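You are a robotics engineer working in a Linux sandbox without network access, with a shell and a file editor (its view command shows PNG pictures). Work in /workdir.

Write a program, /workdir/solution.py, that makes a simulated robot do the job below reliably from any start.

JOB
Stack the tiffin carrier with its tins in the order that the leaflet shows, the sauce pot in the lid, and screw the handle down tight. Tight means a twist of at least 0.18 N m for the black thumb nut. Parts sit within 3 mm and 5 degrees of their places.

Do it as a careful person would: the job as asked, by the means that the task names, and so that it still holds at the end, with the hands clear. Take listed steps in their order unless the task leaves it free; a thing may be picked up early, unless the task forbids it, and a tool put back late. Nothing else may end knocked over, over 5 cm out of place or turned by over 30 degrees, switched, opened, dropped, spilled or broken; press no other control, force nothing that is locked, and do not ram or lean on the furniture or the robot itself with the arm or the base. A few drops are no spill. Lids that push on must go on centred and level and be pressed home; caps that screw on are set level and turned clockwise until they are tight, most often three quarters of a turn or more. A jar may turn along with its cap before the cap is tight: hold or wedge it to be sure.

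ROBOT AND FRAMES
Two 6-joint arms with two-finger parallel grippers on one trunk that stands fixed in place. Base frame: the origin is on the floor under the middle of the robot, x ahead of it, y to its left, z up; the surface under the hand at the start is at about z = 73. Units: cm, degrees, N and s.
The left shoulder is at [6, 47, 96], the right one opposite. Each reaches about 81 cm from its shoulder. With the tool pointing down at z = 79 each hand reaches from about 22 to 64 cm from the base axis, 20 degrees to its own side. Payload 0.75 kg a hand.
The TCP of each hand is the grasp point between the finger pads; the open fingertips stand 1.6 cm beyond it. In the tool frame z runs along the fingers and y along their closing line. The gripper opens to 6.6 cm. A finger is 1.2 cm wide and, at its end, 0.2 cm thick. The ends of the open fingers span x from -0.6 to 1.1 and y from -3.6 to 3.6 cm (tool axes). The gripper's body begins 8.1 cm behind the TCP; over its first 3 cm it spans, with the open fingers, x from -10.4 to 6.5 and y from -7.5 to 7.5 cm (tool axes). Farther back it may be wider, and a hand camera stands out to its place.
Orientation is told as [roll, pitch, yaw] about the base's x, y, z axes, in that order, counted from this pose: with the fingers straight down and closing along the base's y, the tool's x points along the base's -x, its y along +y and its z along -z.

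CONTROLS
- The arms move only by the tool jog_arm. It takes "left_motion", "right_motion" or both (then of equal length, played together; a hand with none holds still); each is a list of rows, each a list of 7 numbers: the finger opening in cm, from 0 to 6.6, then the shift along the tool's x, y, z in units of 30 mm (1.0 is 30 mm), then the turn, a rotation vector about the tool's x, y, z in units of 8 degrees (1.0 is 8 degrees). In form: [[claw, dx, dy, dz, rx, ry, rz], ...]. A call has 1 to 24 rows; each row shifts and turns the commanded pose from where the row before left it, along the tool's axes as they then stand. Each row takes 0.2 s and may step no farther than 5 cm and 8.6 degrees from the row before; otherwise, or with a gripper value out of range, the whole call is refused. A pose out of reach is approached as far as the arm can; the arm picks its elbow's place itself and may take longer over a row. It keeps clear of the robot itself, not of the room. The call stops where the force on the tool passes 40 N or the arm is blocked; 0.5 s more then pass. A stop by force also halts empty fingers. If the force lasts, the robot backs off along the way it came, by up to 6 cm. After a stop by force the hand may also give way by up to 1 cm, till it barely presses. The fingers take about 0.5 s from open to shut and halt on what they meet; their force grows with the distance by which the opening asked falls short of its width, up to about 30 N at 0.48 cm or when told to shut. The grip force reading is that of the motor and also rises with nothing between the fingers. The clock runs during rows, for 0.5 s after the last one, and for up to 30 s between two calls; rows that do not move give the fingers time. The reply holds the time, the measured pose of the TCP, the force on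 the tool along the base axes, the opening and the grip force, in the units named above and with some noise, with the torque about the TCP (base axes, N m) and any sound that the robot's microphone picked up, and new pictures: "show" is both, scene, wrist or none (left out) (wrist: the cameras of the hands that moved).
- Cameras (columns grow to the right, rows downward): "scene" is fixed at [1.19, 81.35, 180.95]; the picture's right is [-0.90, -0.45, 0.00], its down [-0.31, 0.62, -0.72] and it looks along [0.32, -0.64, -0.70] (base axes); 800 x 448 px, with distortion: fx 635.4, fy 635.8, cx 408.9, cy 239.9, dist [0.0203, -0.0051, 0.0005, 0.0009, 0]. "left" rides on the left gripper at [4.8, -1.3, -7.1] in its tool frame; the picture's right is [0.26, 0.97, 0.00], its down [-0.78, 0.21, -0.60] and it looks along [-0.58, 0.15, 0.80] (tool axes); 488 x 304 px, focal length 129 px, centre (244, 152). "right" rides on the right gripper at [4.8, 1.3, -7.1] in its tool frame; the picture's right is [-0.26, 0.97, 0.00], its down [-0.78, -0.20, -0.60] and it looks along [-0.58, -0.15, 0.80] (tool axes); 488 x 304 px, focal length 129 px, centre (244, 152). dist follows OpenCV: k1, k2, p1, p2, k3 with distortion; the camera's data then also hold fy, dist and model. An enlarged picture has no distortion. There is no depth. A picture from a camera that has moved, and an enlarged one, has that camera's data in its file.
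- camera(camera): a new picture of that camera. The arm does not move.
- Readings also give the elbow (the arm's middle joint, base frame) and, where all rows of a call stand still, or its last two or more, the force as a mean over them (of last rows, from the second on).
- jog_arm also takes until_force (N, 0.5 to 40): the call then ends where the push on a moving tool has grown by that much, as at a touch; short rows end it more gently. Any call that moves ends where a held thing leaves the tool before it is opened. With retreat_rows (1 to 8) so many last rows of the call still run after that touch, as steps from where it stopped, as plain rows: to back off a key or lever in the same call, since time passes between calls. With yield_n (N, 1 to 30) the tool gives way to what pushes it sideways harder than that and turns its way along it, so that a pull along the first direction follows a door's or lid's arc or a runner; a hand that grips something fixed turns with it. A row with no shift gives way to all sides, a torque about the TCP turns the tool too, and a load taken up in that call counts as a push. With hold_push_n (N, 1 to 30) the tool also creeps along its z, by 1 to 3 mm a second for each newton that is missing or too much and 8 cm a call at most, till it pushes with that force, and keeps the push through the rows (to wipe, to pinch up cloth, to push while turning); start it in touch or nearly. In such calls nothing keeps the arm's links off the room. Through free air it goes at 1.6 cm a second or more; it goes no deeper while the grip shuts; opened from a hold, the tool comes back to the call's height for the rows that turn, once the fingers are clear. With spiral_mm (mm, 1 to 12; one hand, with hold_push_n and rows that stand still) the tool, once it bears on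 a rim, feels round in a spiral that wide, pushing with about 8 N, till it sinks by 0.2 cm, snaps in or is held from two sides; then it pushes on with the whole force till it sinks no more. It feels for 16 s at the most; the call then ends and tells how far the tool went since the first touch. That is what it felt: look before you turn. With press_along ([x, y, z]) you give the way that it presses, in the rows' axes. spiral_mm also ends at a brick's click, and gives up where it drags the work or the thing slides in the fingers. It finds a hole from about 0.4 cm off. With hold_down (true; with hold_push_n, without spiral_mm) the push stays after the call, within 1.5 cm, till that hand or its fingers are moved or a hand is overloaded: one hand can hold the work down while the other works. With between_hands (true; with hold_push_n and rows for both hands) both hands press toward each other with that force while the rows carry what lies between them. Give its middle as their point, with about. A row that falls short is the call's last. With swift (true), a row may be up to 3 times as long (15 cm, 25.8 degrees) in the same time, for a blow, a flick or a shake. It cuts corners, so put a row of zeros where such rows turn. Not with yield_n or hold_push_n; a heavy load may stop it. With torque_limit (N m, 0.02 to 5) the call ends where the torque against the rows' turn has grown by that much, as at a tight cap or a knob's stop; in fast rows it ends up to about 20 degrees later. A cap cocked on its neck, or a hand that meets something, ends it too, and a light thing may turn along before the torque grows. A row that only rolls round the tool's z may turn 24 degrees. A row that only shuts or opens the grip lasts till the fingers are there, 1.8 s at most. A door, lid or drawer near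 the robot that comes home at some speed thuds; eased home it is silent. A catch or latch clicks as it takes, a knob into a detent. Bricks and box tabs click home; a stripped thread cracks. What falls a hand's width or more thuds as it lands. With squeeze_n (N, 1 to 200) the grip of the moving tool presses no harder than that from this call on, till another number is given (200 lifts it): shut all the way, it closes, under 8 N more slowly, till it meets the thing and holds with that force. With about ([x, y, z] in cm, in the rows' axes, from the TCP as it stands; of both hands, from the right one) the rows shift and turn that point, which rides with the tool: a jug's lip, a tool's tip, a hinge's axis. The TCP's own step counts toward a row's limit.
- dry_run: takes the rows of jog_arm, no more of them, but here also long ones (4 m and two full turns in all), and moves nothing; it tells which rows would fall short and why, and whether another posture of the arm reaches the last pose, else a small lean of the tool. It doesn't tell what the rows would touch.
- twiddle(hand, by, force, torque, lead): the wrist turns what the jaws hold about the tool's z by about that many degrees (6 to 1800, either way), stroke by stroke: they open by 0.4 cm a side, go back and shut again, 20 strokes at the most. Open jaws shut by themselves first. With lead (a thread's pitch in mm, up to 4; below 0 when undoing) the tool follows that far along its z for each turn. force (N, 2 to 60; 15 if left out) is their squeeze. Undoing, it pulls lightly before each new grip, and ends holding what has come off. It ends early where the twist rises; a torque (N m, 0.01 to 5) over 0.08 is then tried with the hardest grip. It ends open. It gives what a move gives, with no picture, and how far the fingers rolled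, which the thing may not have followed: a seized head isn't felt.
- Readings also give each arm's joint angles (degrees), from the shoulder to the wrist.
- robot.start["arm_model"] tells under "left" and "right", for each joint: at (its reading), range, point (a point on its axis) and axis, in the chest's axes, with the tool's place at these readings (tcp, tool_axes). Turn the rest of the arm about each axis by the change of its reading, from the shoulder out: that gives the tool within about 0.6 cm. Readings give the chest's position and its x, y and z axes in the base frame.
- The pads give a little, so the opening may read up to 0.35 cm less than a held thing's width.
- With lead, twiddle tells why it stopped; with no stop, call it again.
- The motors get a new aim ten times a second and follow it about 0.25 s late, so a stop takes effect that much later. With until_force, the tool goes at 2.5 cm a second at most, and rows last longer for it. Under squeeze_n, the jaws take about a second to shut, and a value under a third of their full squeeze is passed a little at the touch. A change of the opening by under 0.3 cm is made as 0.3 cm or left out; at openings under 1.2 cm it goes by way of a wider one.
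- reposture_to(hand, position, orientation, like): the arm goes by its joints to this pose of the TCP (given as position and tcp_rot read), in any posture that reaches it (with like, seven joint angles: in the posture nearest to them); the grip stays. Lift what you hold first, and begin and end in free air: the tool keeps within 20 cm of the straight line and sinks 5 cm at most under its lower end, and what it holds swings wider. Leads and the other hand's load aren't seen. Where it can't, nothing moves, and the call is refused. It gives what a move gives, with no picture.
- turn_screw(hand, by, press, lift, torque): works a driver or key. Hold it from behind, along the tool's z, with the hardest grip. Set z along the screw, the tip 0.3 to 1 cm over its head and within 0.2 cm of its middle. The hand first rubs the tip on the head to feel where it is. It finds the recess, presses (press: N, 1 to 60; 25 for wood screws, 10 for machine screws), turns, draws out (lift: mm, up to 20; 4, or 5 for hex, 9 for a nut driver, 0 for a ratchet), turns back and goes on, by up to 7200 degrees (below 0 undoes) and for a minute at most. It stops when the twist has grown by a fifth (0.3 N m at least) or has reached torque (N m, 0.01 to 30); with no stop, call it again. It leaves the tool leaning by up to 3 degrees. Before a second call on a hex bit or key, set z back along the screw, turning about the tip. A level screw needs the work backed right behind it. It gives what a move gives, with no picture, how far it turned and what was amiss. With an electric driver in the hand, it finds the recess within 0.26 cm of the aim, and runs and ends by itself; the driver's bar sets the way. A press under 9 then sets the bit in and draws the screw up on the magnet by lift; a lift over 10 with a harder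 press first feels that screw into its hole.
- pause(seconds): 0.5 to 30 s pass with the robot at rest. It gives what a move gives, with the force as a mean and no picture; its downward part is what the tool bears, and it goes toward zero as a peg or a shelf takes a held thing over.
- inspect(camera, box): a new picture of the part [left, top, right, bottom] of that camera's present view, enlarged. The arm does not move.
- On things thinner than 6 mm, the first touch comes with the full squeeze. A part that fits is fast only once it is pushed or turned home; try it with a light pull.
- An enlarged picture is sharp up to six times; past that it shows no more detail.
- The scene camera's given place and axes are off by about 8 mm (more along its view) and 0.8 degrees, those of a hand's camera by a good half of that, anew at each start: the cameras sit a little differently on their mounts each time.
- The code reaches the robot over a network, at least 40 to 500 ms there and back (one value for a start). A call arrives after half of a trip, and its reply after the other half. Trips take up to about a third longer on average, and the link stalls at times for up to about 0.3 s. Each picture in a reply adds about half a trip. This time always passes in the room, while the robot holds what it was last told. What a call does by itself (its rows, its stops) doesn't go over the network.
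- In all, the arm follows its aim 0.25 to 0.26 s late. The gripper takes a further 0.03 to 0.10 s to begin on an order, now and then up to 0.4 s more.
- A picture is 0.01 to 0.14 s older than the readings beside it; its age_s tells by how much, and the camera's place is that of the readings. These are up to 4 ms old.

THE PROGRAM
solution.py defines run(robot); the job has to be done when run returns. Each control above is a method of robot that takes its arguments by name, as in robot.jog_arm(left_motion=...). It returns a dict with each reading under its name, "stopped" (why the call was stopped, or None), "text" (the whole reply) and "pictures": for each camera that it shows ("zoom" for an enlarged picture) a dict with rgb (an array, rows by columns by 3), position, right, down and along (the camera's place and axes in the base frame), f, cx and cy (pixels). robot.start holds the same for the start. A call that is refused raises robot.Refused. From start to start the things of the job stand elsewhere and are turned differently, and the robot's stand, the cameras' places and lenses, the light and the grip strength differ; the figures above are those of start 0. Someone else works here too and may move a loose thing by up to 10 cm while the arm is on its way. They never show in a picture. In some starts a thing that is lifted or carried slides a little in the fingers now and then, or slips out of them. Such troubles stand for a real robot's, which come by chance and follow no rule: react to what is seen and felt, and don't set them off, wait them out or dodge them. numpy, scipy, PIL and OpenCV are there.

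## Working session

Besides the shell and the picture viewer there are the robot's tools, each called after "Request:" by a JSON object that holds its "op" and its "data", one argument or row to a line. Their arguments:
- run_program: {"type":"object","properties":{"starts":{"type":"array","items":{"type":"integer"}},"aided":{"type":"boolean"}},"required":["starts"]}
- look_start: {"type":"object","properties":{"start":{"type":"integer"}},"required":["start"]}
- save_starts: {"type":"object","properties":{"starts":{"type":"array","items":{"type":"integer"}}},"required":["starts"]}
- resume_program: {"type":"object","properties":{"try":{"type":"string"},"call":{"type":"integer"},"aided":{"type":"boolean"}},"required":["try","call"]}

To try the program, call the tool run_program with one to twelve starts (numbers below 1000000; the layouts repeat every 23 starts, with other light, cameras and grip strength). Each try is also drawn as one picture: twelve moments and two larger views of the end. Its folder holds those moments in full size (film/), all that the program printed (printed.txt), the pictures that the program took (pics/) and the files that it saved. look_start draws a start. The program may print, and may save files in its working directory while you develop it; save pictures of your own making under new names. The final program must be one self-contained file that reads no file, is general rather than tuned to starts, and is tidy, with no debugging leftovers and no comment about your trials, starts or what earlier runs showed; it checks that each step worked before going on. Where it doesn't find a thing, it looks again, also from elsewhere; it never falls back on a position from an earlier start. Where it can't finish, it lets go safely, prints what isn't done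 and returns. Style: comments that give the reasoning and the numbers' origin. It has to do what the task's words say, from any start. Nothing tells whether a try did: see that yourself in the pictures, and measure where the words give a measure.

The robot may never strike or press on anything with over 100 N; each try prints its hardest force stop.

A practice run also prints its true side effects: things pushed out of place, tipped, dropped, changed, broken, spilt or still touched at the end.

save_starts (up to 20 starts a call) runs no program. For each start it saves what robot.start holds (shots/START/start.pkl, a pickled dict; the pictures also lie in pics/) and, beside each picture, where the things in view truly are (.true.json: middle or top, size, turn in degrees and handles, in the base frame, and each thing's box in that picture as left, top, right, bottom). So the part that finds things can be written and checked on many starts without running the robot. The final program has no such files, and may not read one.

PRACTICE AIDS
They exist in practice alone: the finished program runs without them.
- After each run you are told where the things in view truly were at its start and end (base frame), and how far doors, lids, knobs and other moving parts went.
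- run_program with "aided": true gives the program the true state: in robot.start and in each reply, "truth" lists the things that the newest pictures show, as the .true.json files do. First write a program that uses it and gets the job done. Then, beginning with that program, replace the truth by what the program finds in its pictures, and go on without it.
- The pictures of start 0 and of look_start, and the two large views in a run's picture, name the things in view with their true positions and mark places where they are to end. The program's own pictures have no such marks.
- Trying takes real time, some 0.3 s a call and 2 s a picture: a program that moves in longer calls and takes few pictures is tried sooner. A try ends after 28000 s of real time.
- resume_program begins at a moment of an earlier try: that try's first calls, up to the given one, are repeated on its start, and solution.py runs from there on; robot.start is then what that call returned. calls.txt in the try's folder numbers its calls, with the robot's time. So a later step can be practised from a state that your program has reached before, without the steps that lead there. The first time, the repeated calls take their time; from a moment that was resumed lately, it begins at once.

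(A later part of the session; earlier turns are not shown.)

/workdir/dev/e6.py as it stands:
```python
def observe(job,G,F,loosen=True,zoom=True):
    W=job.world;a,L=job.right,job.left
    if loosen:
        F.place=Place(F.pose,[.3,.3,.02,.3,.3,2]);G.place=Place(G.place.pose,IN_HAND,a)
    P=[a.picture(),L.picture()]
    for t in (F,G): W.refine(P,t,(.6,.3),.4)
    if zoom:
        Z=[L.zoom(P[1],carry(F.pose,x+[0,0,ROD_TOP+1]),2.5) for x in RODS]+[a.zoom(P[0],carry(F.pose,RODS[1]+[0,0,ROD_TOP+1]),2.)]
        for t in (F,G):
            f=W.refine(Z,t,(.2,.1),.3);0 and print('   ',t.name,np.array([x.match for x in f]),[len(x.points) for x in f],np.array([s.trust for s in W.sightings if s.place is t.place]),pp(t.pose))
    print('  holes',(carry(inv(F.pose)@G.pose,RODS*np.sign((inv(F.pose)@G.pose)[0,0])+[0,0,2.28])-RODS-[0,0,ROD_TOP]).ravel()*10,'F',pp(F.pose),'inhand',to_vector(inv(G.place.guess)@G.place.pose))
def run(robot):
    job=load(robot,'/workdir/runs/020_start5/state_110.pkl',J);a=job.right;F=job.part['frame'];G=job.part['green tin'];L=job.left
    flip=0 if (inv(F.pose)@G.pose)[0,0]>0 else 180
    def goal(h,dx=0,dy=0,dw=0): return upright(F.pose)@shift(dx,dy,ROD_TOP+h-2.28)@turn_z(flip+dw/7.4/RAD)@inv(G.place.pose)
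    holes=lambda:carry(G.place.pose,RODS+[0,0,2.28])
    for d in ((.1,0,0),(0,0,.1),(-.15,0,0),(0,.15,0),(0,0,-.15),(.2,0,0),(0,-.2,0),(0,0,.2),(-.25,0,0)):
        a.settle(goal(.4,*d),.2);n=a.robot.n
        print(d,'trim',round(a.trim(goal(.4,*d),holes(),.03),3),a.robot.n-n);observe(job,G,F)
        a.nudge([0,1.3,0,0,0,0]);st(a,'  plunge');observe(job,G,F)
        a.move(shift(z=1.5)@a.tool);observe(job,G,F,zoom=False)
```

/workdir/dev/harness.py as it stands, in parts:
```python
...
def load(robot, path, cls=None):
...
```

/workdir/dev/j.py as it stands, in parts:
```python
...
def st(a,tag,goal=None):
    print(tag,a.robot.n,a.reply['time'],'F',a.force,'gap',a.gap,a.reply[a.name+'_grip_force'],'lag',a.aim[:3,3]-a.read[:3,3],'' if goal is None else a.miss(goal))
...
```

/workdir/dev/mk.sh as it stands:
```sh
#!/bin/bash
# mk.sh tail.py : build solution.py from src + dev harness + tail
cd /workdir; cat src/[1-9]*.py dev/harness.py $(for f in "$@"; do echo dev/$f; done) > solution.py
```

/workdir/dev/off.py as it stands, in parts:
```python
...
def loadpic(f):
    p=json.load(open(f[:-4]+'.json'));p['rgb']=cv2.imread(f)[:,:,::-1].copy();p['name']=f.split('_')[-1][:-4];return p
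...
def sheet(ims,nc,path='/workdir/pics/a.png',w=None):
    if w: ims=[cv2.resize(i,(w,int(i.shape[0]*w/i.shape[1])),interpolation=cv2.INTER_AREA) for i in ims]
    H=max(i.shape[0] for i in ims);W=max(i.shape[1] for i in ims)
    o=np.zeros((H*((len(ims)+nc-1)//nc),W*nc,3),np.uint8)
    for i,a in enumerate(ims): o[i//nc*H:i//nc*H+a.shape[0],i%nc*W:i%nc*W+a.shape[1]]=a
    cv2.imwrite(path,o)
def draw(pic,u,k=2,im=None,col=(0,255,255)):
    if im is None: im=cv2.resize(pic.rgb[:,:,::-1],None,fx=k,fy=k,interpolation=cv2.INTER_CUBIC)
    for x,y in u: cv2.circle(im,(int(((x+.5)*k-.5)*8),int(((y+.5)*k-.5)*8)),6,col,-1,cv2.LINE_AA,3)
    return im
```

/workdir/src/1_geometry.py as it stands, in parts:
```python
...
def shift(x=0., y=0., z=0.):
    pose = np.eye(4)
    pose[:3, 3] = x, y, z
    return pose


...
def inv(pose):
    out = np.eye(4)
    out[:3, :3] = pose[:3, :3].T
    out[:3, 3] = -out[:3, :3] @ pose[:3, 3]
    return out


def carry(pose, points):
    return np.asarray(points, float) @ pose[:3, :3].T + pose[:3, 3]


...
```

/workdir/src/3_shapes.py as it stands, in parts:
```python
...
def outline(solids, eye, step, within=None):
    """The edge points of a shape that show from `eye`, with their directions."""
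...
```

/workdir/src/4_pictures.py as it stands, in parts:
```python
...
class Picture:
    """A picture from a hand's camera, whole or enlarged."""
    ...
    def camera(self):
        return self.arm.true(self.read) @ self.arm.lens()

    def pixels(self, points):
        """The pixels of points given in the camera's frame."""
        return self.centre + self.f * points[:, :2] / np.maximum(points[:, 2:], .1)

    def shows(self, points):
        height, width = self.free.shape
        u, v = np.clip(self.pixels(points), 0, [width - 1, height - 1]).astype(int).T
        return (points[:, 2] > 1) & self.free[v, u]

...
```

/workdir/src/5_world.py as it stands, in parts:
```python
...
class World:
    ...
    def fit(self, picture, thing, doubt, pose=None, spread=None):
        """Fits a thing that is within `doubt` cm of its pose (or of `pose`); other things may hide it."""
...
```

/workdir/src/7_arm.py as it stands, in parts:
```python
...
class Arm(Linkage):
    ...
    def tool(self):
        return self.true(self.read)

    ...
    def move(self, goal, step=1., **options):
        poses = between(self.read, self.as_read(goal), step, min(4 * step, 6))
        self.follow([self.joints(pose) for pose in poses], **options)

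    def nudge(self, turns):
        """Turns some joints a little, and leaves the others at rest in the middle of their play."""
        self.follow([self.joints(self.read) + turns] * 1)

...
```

Request:
{"op": "resume_program", "data": {
  "try": "020_start5",
  "call": 110
}}

```text
start 5: the program ran to its end; ended at 302 s after 186 calls; force stops 0; side effects: tiffin green is still touched; picture: runs/021_start5/film.png
truly, at the start (base frame, cm): green enamel tin middle [38.0, -26.8, 75.6], turned -90.0 degrees; red enamel tin middle [53.5, 14.2, 75.6], turned -90.0 degrees; white enamel tin middle [53.5, -26.8, 75.6], turned -90.0 degrees; yellow enamel tin middle [32.9, 17.9, 75.6], turned 98.0 degrees; carrier lid middle [51.8, 36.0, 74.6], turned -157.0 degrees; orange sauce pot middle [37.8, 34.1, 75.1], turned -163.0 degrees; carrier handle middle [51.4, -48.8, 76.4], turned -21.0 degrees; black thumb nut middle [37.8, -45.9, 74.8], turned 65.0 degrees; black thumb nut middle [32.9, -45.1, 74.8], turned -177.0 degrees; carrier frame middle [47.5, -6.3, 83.0], turned -90.0 degrees; blue prep board middle [44.5, -6.3, 73.4], turned -90.0 degrees; tiffin leaflet middle [74.8, -8.6, 86.3], turned -91.0 degrees
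truly, at the end (base frame, cm): green enamel tin middle [42.2, -7.8, 92.5], turned -58.0 degrees; red enamel tin middle [53.5, 14.2, 75.6], turned -90.0 degrees; white enamel tin middle [53.5, -26.8, 75.6], turned -90.0 degrees; yellow enamel tin middle [32.9, 17.9, 75.6], turned 98.0 degrees; carrier lid middle [51.8, 36.0, 74.6], turned -157.0 degrees; orange sauce pot middle [37.8, 34.1, 75.1], turned -163.0 degrees; carrier handle middle [51.4, -48.8, 76.4], turned -21.0 degrees; black thumb nut middle [37.8, -45.9, 74.8], turned 65.0 degrees; black thumb nut middle [32.9, -45.1, 74.8], turned -177.0 degrees; carrier frame middle [42.3, -7.5, 83.0], turned -58.0 degrees; blue prep board middle [44.5, -6.3, 73.4], turned -90.0 degrees; tiffin leaflet middle [74.8, -8.6, 86.3], turned -91.0 degrees
-0.16 -0.13]
  holes [-1.15  3.11  6.83 -1.15  3.94  7.45] F [42.62 -7.68 73.82] h122.0 t0.1 inhand [ 0.    0.   -0.02  0.09 -0.02  0.15]
(0, 0, -0.15) trim 0.1 12
  holes [ 1.44 -1.94  4.45  1.48  1.39  2.77] F [42.61 -7.72 73.82] h121.9 t0.1 inhand [ 0.02  0.04  0.    0.58 -0.19 -0.06]
  plunge 213 223.1 F [-1.4 -2.5  0. ] gap 0.29 31.6 lag [0.2  0.27 0.68] 
  holes [ 0.49 -1.41 -9.24  0.57  0.89 -4.93] F [42.61 -7.7  73.83] h121.8 t0.1 inhand [-0.09 -0.12 -0.08 -0.66  2.01  0.03]
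  holes [0.1  0.96 1.45 0.18 1.53 6.3 ] F [42.61 -7.71 73.83] h121.5 t0.1 inhand [ 0.    0.12  0.08  0.39 -0.1   0.17]
(0.2, 0, 0) trim 0.035 6
  holes [ 2.29 -1.12  5.41  2.3  -0.56  4.52] F [42.61 -7.72 73.83] h121.5 t0.1 inhand [-0.02 -0.02 -0.03  0.16  0.01 -0.23]
  plunge 235 243.3 F [-2.3 -2.9  0.9] gap 0.29 32.4 lag [0.19 0.3  0.51] 
  holes [ 1.2  -1.5  -2.83  1.24 -0.39 -6.38] F [42.6  -7.73 73.83] h121.3 t0.1 inhand [ 0.05 -0.08 -0.01 -0.6  -1.37 -0.36]
  holes [0.74 0.19 6.75 0.78 0.76 3.44] F [42.6  -7.71 73.83] h121.4 t0.1 inhand [ 0.02  0.08  0.05  0.11 -0.15  0.39]
(0, -0.2, 0) trim 0.008 5
  holes [ 0.09 -2.28  3.59  0.09 -2.75  4.18] F [42.59 -7.72 73.83] h121.4 t0.1 inhand [ 0.   -0.02 -0.04  0.12 -0.19  0.19]
  plunge 255 261.3 F [-3.1 -2.6  2.2] gap 0.29 32.1 lag [0.24 0.19 0.5 ] 
  holes [ 0.41 -2.99 -1.93  0.41 -2.62 -1.42] F [42.62 -7.71 73.82] h121.4 t0.1 inhand [ 0.    0.01  0.07 -0.28 -0.03 -0.32]
  holes [ 0.02 -1.56  6.64  0.02 -1.81  7.4 ] F [42.6  -7.73 73.82] h121.4 t0.1 inhand [ 0.01  0.01 -0.04  0.17 -0.14  0.18]
(0, 0, 0.2) trim 0.023 2
  holes [-0.04  1.57  4.72 -0.   -1.8   4.93] F [42.61 -7.73 73.82] h121.4 t0.1 inhand [ 0.    0.03 -0.01  0.57  0.08 -0.13]
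  plunge 272 277.2 F [-1.8 -1.9  1.6] gap 0.29 32.3 lag [0.19 0.19 0.55] 
  holes [-0.47  2.59 -2.05 -0.42 -0.44 -4.06] F [42.6  -7.72 73.82] h121.3 t0.1 inhand [-0.   -0.06  0.03 -0.84 -1.16 -0.15]
  holes [-0.18  3.7   6.47 -0.15  0.98  5.  ] F [42.58 -7.72 73.82] h121.7 t0.1 inhand [ 0.05  0.04 -0.    0.32 -0.02  0.2 ]
(-0.25, 0, 0) trim 0.019 1
  holes [-2.37 -0.48  5.43 -2.37 -0.18  4.45] F [42.57 -7.73 73.83] h121.7 t0.1 inhand [-0.    0.02 -0.01  0.47  0.11 -0.08]
  plunge 288 293.8 F [-2.4 -1.7  1.3] gap 0.29 31.9 lag [0.24 0.2  0.58] 
  holes [-1.74  0.97 -1.8  -1.7  -0.68 -4.63] F [42.57 -7.72 73.83] h121.6 t0.0 inhand [ 0.03 -0.12 -0.03 -1.   -0.97  0.61]
  holes [-0.87  1.8   6.27 -0.87  2.06  5.87] F [42.52 -7.71 73.83] h122.3 t0.1 inhand [-0.    0.09 -0.03  0.86  0.71 -0.34]
```

```bash
cd /workdir; head -28 runs/021_start5/printed.txt | cut -c1-150
```

```text
(0.1, 0, 0) trim 0.027 2
  holes [1.37 0.37 4.06 1.37 0.13 4.05] F [42.64 -7.69 73.83] h121.8 t0.0 inhand [ 0.    0.01  0.   -0.05  0.    0.06]
  plunge 119 148.1 F [-0.5 -0.8 -0.7] gap 0.29 31.9 lag [0.19 0.16 0.55] 
  holes [ 0.9   0.12 -5.12  0.91  1.05 -6.48] F [42.64 -7.68 73.83] h121.9 t0.1 inhand [ 0.02 -0.08 -0.06 -0.11 -0.91 -0.39]
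  holes [0.74 1.99 4.47 0.74 1.28 3.44] F [42.63 -7.7  73.83] h121.7 t0.0 inhand [0.02 0.08 0.05 0.03 0.   0.42]
(0, 0, 0.1) trim 0.022 6
  holes [ 0.23  0.96  5.39  0.24 -0.79  5.8 ] F [42.64 -7.7  73.82] h121.7 t0.0 inhand [-0.01 -0.01 -0.    0.13  0.02 -0.12]
  plunge 140 163.4 F [-3.3 -5.  -0.4] gap 0.29 32.4 lag [0.26 0.17 0.66] 
  holes [-1.17  1.01 -2.75 -1.16 -0.67 -3.05] F [42.64 -7.69 73.82] h121.7 t0.0 inhand [ 0.02 -0.03  0.04 -0.6  -0.73  0.03]
  holes [-1.22  1.94  7.31 -1.21  0.3   7.59] F [42.61 -7.7  73.82] h121.8 t0.0 inhand [ 0.    0.01 -0.02  0.06  0.16  0.05]
(-0.15, 0, 0) trim 0.029 4
  holes [-1.3  -0.11  5.18 -1.29 -0.45  4.59] F [42.62 -7.72 73.83] h121.7 t0.0 inhand [-0.    0.01 -0.02  0.26 -0.1   0.16]
  plunge 159 177.9 F [-2.2 -2.1 -0.8] gap 0.29 31.7 lag [0.28 0.23 0.62] 
  holes [-0.77 -0.38 -3.34 -0.77 -0.3  -3.14] F [42.63 -7.71 73.83] h121.7 t0.1 inhand [ 0.   -0.01  0.04 -0.18  0.08 -0.31]
  holes [-1.11  0.18  6.27 -1.11  0.31  6.86] F [42.63 -7.69 73.83] h121.8 t0.1 inhand [-0.   -0.   -0.02 -0.05  0.05  0.17]
(0, 0.15, 0) trim 0.015 9
  holes [-0.05  1.12  6.45 -0.05  1.39  6.2 ] F [42.6  -7.7  73.82] h121.8 t0.0 inhand [ 0.01  0.04 -0.01  0.67 -0.05 -0.03]
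  plunge 185 199.1 F [-0.8 -1.3  1.6] gap 0.29 31.9 lag [0.2  0.25 0.52] 
  holes [-0.6   2.02 -1.8  -0.6   2.9  -1.68] F [42.63 -7.71 73.82] h121.9 t0.1 inhand [ 0.   -0.04  0.03 -0.78 -0.16 -0.13]
  holes [-1.15  3.11  6.83 -1.15  3.94  7.45] F [42.62 -7.68 73.82] h122.0 t0.1 inhand [ 0.    0.   -0.02  0.09 -0.02  0.15]
(0, 0, -0.15) trim 0.1 12
  holes [ 1.44 -1.94  4.45  1.48  1.39  2.77] F [42.61 -7.72 73.82] h121.9 t0.1 inhand [ 0.02  0.04  0.    0.58 -0.19 -0.06]
  plunge 213 223.1 F [-1.4 -2.5  0. ] gap 0.29 31.6 lag [0.2  0.27 0.68] 
  holes [ 0.49 -1.41 -9.24  0.57  0.89 -4.93] F [42.61 -7.7  73.83] h121.8 t0.1 inhand [-0.09 -0.12 -0.08 -0.66  2.01  0.03]
  holes [0.1  0.96 1.45 0.18 1.53 6.3 ] F [42.61 -7.71 73.83] h121.5 t0.1 inhand [ 0.    0.12  0.08  0.39 -0.1   0.17]
(0.2, 0, 0) trim 0.035 6
  holes [ 2.29 -1.12  5.41  2.3  -0.56  4.52] F [42.61 -7.72 73.83] h121.5 t0.1 inhand [-0.02 -0.02 -0.03  0.16  0.01 -0.23]
  plunge 235 243.3 F [-2.3 -2.9  0.9] gap 0.29 32.4 lag [0.19 0.3  0.51] 
```

```bash
cd /workdir; python - <<'E'
s=open('dev/e6.py').read()
s=s.replace("[.3,.3,.02,.3,.3,2]","[.3,.3,.1,2,2,2]")
s=s.replace("((.1,0,0),(0,0,.1),(-.15,0,0),(0,.15,0),(0,0,-.15),(.2,0,0),(0,-.2,0),(0,0,.2),(-.25,0,0))","((0,0,.1),(-.15,0,0),(0,.15,0),(0,0,-.15),(.2,0,0),(0,-.2,0),(0,0,.2),(-.25,0,0))")
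s=s.replace("a.nudge([0,1.3,0,0,0,0]);st(a,'  plunge');","z=a.tool[2,3];a.nudge([0,1.3,0,0,0,0]);z1=a.tool[2,3];a.move(shift(z=-1.2)@a.tool,.3);print('  down',z-z1,z1-a.tool[2,3]);")
s=s.replace("a.move(shift(z=1.5)@a.tool);observe(job,G,F,zoom=False)","a.move(shift(z=z+.5-a.tool[2,3])@a.tool,.5);observe(job,G,F,zoom=False)")
s=s.replace("(.6,.3),.4)","(1.,.6,.3),.4)")
open('dev/e6.py','w').write(s)
E
dev/mk.sh j.py e6.py
```

```text
(no output)
```

Request:
{"op": "resume_program", "data": {
  "try": "020_start5",
  "call": 110
}}

```text
start 5: the program ran to its end; ended at 341 s after 195 calls; force stops 0; side effects: tiffin green is still touched; picture: runs/022_start5/film.png
truly, at the start (base frame, cm): green enamel tin middle [38.0, -26.8, 75.6], turned -90.0 degrees; red enamel tin middle [53.5, 14.2, 75.6], turned -90.0 degrees; white enamel tin middle [53.5, -26.8, 75.6], turned -90.0 degrees; yellow enamel tin middle [32.9, 17.9, 75.6], turned 98.0 degrees; carrier lid middle [51.8, 36.0, 74.6], turned -157.0 degrees; orange sauce pot middle [37.8, 34.1, 75.1], turned -163.0 degrees; carrier handle middle [51.4, -48.8, 76.4], turned -21.0 degrees; black thumb nut middle [37.8, -45.9, 74.8], turned 65.0 degrees; black thumb nut middle [32.9, -45.1, 74.8], turned -177.0 degrees; carrier frame middle [47.5, -6.3, 83.0], turned -90.0 degrees; blue prep board middle [44.5, -6.3, 73.4], turned -90.0 degrees; tiffin leaflet middle [74.8, -8.6, 86.3], turned -91.0 degrees
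truly, at the end (base frame, cm): green enamel tin middle [40.9, -8.2, 93.7], turned -58.0 degrees; red enamel tin middle [53.5, 14.2, 75.6], turned -90.0 degrees; white enamel tin middle [53.5, -26.8, 75.6], turned -90.0 degrees; yellow enamel tin middle [32.9, 17.9, 75.6], turned 98.0 degrees; carrier lid middle [51.8, 36.0, 74.6], turned -157.0 degrees; orange sauce pot middle [37.8, 34.1, 75.1], turned -163.0 degrees; carrier handle middle [51.4, -48.8, 76.4], turned -21.0 degrees; black thumb nut middle [37.8, -45.9, 74.8], turned 65.0 degrees; black thumb nut middle [32.9, -45.1, 74.8], turned -177.0 degrees; carrier frame middle [41.9, -7.4, 83.0], turned -58.0 degrees; blue prep board middle [44.5, -6.3, 73.4], turned -90.0 degrees; tiffin leaflet middle [74.8, -8.6, 86.3], turned -91.0 degrees
 0.12  -0.8  -18.49   0.12   0.65 -18.33] F [42.42 -7.65 73.82] h124.2 t0.2 inhand [ 0.02 -0.05 -0.04  0.05 -0.19 -0.13]
  holes [-0.56  2.17  2.59 -0.55  2.89  3.74] F [42.43 -7.67 73.85] h124.2 t0.1 inhand [0.   0.17 0.04 0.84 0.26 0.64]
(0, 0, -0.15) trim 0.042 6
  holes [ 0.41 -3.32  5.53  0.47  1.01  5.11] F [42.43 -7.69 73.85] h124.1 t0.1 inhand [-0.01 -0.12  0.02 -0.95 -0.11 -0.66]
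  down 0.9090945630976961 0.9419168675845384
  holes [ -0.57   5.76  -3.04   1.42  -9.38 -21.88] F [42.36 -7.66 73.86] h123.4 t0.5 inhand [ 0.3  -0.15  0.13 -1.44 -7.5   6.48]
  holes [ -1.3   11.17  10.78   2.42 -11.82 -12.82] F [42.37 -7.66 73.85] h123.4 t0.1 inhand [ 0.1   0.12 -0.29  1.11 -2.2   3.19]
(0.2, 0, 0) trim 0.039 4
  holes [ 3.48 -1.07  5.88  3.51  1.47  7.32] F [42.39 -7.67 73.78] h123.3 t0.1 inhand [ 0.05  0.01  0.04 -0.49  0.72 -1.19]
  down 0.6888750120428426 0.6802157840261032
  holes [ 3.82 -6.69 -0.35  4.16  3.31 -0.28] F [42.34 -7.66 73.8 ] h122.9 t0.4 inhand [ 0.19 -0.5   0.68 -8.1  -0.77 -2.88]
  holes [ 3.7  -7.01 10.    4.34  2.13 -0.31] F [42.35 -7.65 73.78] h122.8 t0.0 inhand [ 0.17 -0.09 -0.43  2.41 -4.   -0.76]
(0, -0.2, 0) trim 0.039 6
  holes [-1.38 -3.46  0.61 -1.37 -4.12 -0.29] F [42.29 -7.59 73.86] h122.4 t0.1 inhand [ 0.01 -0.18 -0.29 -1.43 -0.76  0.03]
  down 0.537707465684818 0.7502530110631938
  holes [ -7.25 -10.3  -25.96  -6.62  -2.27 -14.93] F [42.32 -7.69 73.81] h122.4 t0.6 inhand [-0.6  -0.29 -0.85 -0.59  4.26 -2.34]
  holes [ -7.09  -6.43 -24.52  -5.86  -5.51  -5.48] F [42.29 -7.63 73.8 ] h122.4 t0.1 inhand [-0.07 -0.03 -0.53 -1.65  2.78  1.83]
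(0, 0, 0.2) trim 0.041 10
  holes [-0.05  3.27  7.59  0.12 -1.59  2.42] F [42.3  -7.59 73.76] h122.5 t0.1 inhand [ 0.1   0.24  0.12  3.61 -1.99  0.37]
  down 0.7196421680999663 1.119646516150226
  holes [  0.95  -5.04 -15.04   1.04  -0.07 -14.34] F [42.28 -7.6  73.8 ] h122.6 t0.4 inhand [-0.2  -0.43 -0.03 -2.6   1.6  -3.57]
  holes [-0.9  -4.93  3.83 -0.64 -1.15 -4.2 ] F [42.22 -7.63 73.78] h123.3 t0.2 inhand [ 0.12  0.05 -0.23  5.03 -2.99  1.01]
(-0.25, 0, 0) trim 0.038 12
  holes [-1.69  9.16 14.25 -1.24  0.56  6.57] F [42.25 -7.56 73.84] h123.3 t0.1 inhand [ 0.24  0.31  0.64 -2.69 -2.93  3.24]
  down 1.0383999927330336 0.9303338281670648
  holes [-0.14  5.6   0.62  0.14  3.55 -8.31] F [42.14 -7.56 73.85] h122.3 t0.1 inhand [ 0.29  0.08  0.62 -1.28 -0.82 -3.23]
  holes [-1.01  9.82 18.1  -0.57  5.2   7.61] F [42.13 -7.61 73.78] h122.3 t0.2 inhand [-0.04  0.22 -0.17  1.59 -0.5   0.71]
```

```bash
cd /workdir; head -17 runs/022_start5/printed.txt | cut -c1-150
```

```text
(0, 0, 0.1) trim 0.033 10
  holes [-0.09  0.56  3.2  -0.08 -1.05  3.09] F [42.66 -7.68 73.85] h121.9 t0.1 inhand [-0.01  0.   -0.03  0.07 -0.01 -0.05]
  down 0.6793782983895653 1.4103580729218237
  holes [ -0.36   0.75 -18.74  -0.35  -0.04 -17.73] F [42.65 -7.7  73.77] h122.2 t0.1 inhand [-0.01 -0.03 -0.02 -0.42  0.03  0.04]
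  holes [-0.53 -0.5   2.3  -0.49  1.44  4.8 ] F [42.52 -7.68 73.79] h123.5 t0.1 inhand [-0.    0.06  0.03  0.32  0.59  0.13]
(-0.15, 0, 0) trim 0.033 8
  holes [-2.35  2.46  3.24 -2.31 -1.14  2.31] F [42.53 -7.66 73.84] h123.4 t0.1 inhand [-0.06  0.05 -0.09  0.12 -0.31  1.22]
  down 0.789770022113899 1.370736001867698
  holes [ -0.22   0.37 -18.42  -0.21   1.02 -19.99] F [42.52 -7.67 73.82] h123.8 t0.1 inhand [ 0.08 -0.13  0.04 -1.   -0.45 -1.35]
  holes [-0.5   2.98  3.97 -0.5   2.79  2.89] F [42.44 -7.67 73.84] h124.2 t0.1 inhand [0.01 0.2  0.01 2.13 0.14 0.54]
(0, 0.15, 0) trim 0.029 4
  holes [-0.21 -0.08  3.06 -0.2   0.98  3.06] F [42.44 -7.68 73.86] h124.1 t0.1 inhand [-0.02 -0.12  0.01 -1.08 -0.17 -0.5 ]
  down 0.9493463832935021 1.131331948584858
  holes [  0.12  -0.8  -18.49   0.12   0.65 -18.33] F [42.42 -7.65 73.82] h124.2 t0.2 inhand [ 0.02 -0.05 -0.04  0.05 -0.19 -0.13]
  holes [-0.56  2.17  2.59 -0.55  2.89  3.74] F [42.43 -7.67 73.85] h124.2 t0.1 inhand [0.   0.17 0.04 0.84 0.26 0.64]
(0, 0, -0.15) trim 0.042 6
  holes [ 0.41 -3.32  5.53  0.47  1.01  5.11] F [42.43 -7.69 73.85] h124.1 t0.1 inhand [-0.01 -0.12  0.02 -0.95 -0.11 -0.66]
```

```bash
cd /workdir; cat >> dev/off.py <<'E'
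exec(open('/workdir/dev/harness.py').read().split('_note = ')[0])
def rd(run): return glob.glob('/workdir/runs/%s*'%run)[0]
def pic(job,run,n,gap=6.6,arm=None):
    f=glob.glob('%s/pics/%03d_*.png'%(rd(run),n))[0];p=loadpic(f)
    if arm is None:
        if p['name']=='zoom':
            k=n
            while True:
                k-=1;g=glob.glob('%s/pics/%03d_*.png'%(rd(run),k))
                if g and 'zoom' not in g[0] and np.allclose(loadpic(g[0])['position'],p['position'],atol=.3): arm=loadpic(g[0])['name'];break
        else: arm=p['name']
    return Picture(p,getattr(job,arm),gap[arm] if isinstance(gap,dict) else gap)
def overlay(W,p,things,k=2,doubts=(.3,.1),im=None):
    for t in things:
        pose=t.pose;f=None
        for d in doubts:
            f=W.fit(p,t,d,pose)
            if f: pose=p.camera()@f.found
        if f: im=draw(p,p.pixels(carry(f.found,f.points)),k,im)
        elif not doubts:
            P=inv(p.camera())@pose;pts=outline(t.solids,inv(P)[:3,3],.15,lambda x:p.shows(carry(P,x)))[0];im=draw(p,p.pixels(carry(P,pts)),k,im)
    return im if im is not None else draw(p,[],k)
E
cd dev; cat > t3.py <<'E'
from off import *
job=load(None,rd('020')+'/state_110.pkl');W=job.world;g=dict(left=6.6,right=.3)
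ims=[overlay(W,pic(job,'020',n,g),[job.part['green tin'],job.part['frame']],2)[:, 100:900] for n in (131,132,133)]
ims.append(overlay(W,pic(job,'020',129,g),[job.part['green tin'],job.part['frame']],3)[:608,100:900])
sheet(ims,2)
E
python t3.py
```

```text
(no output)
```

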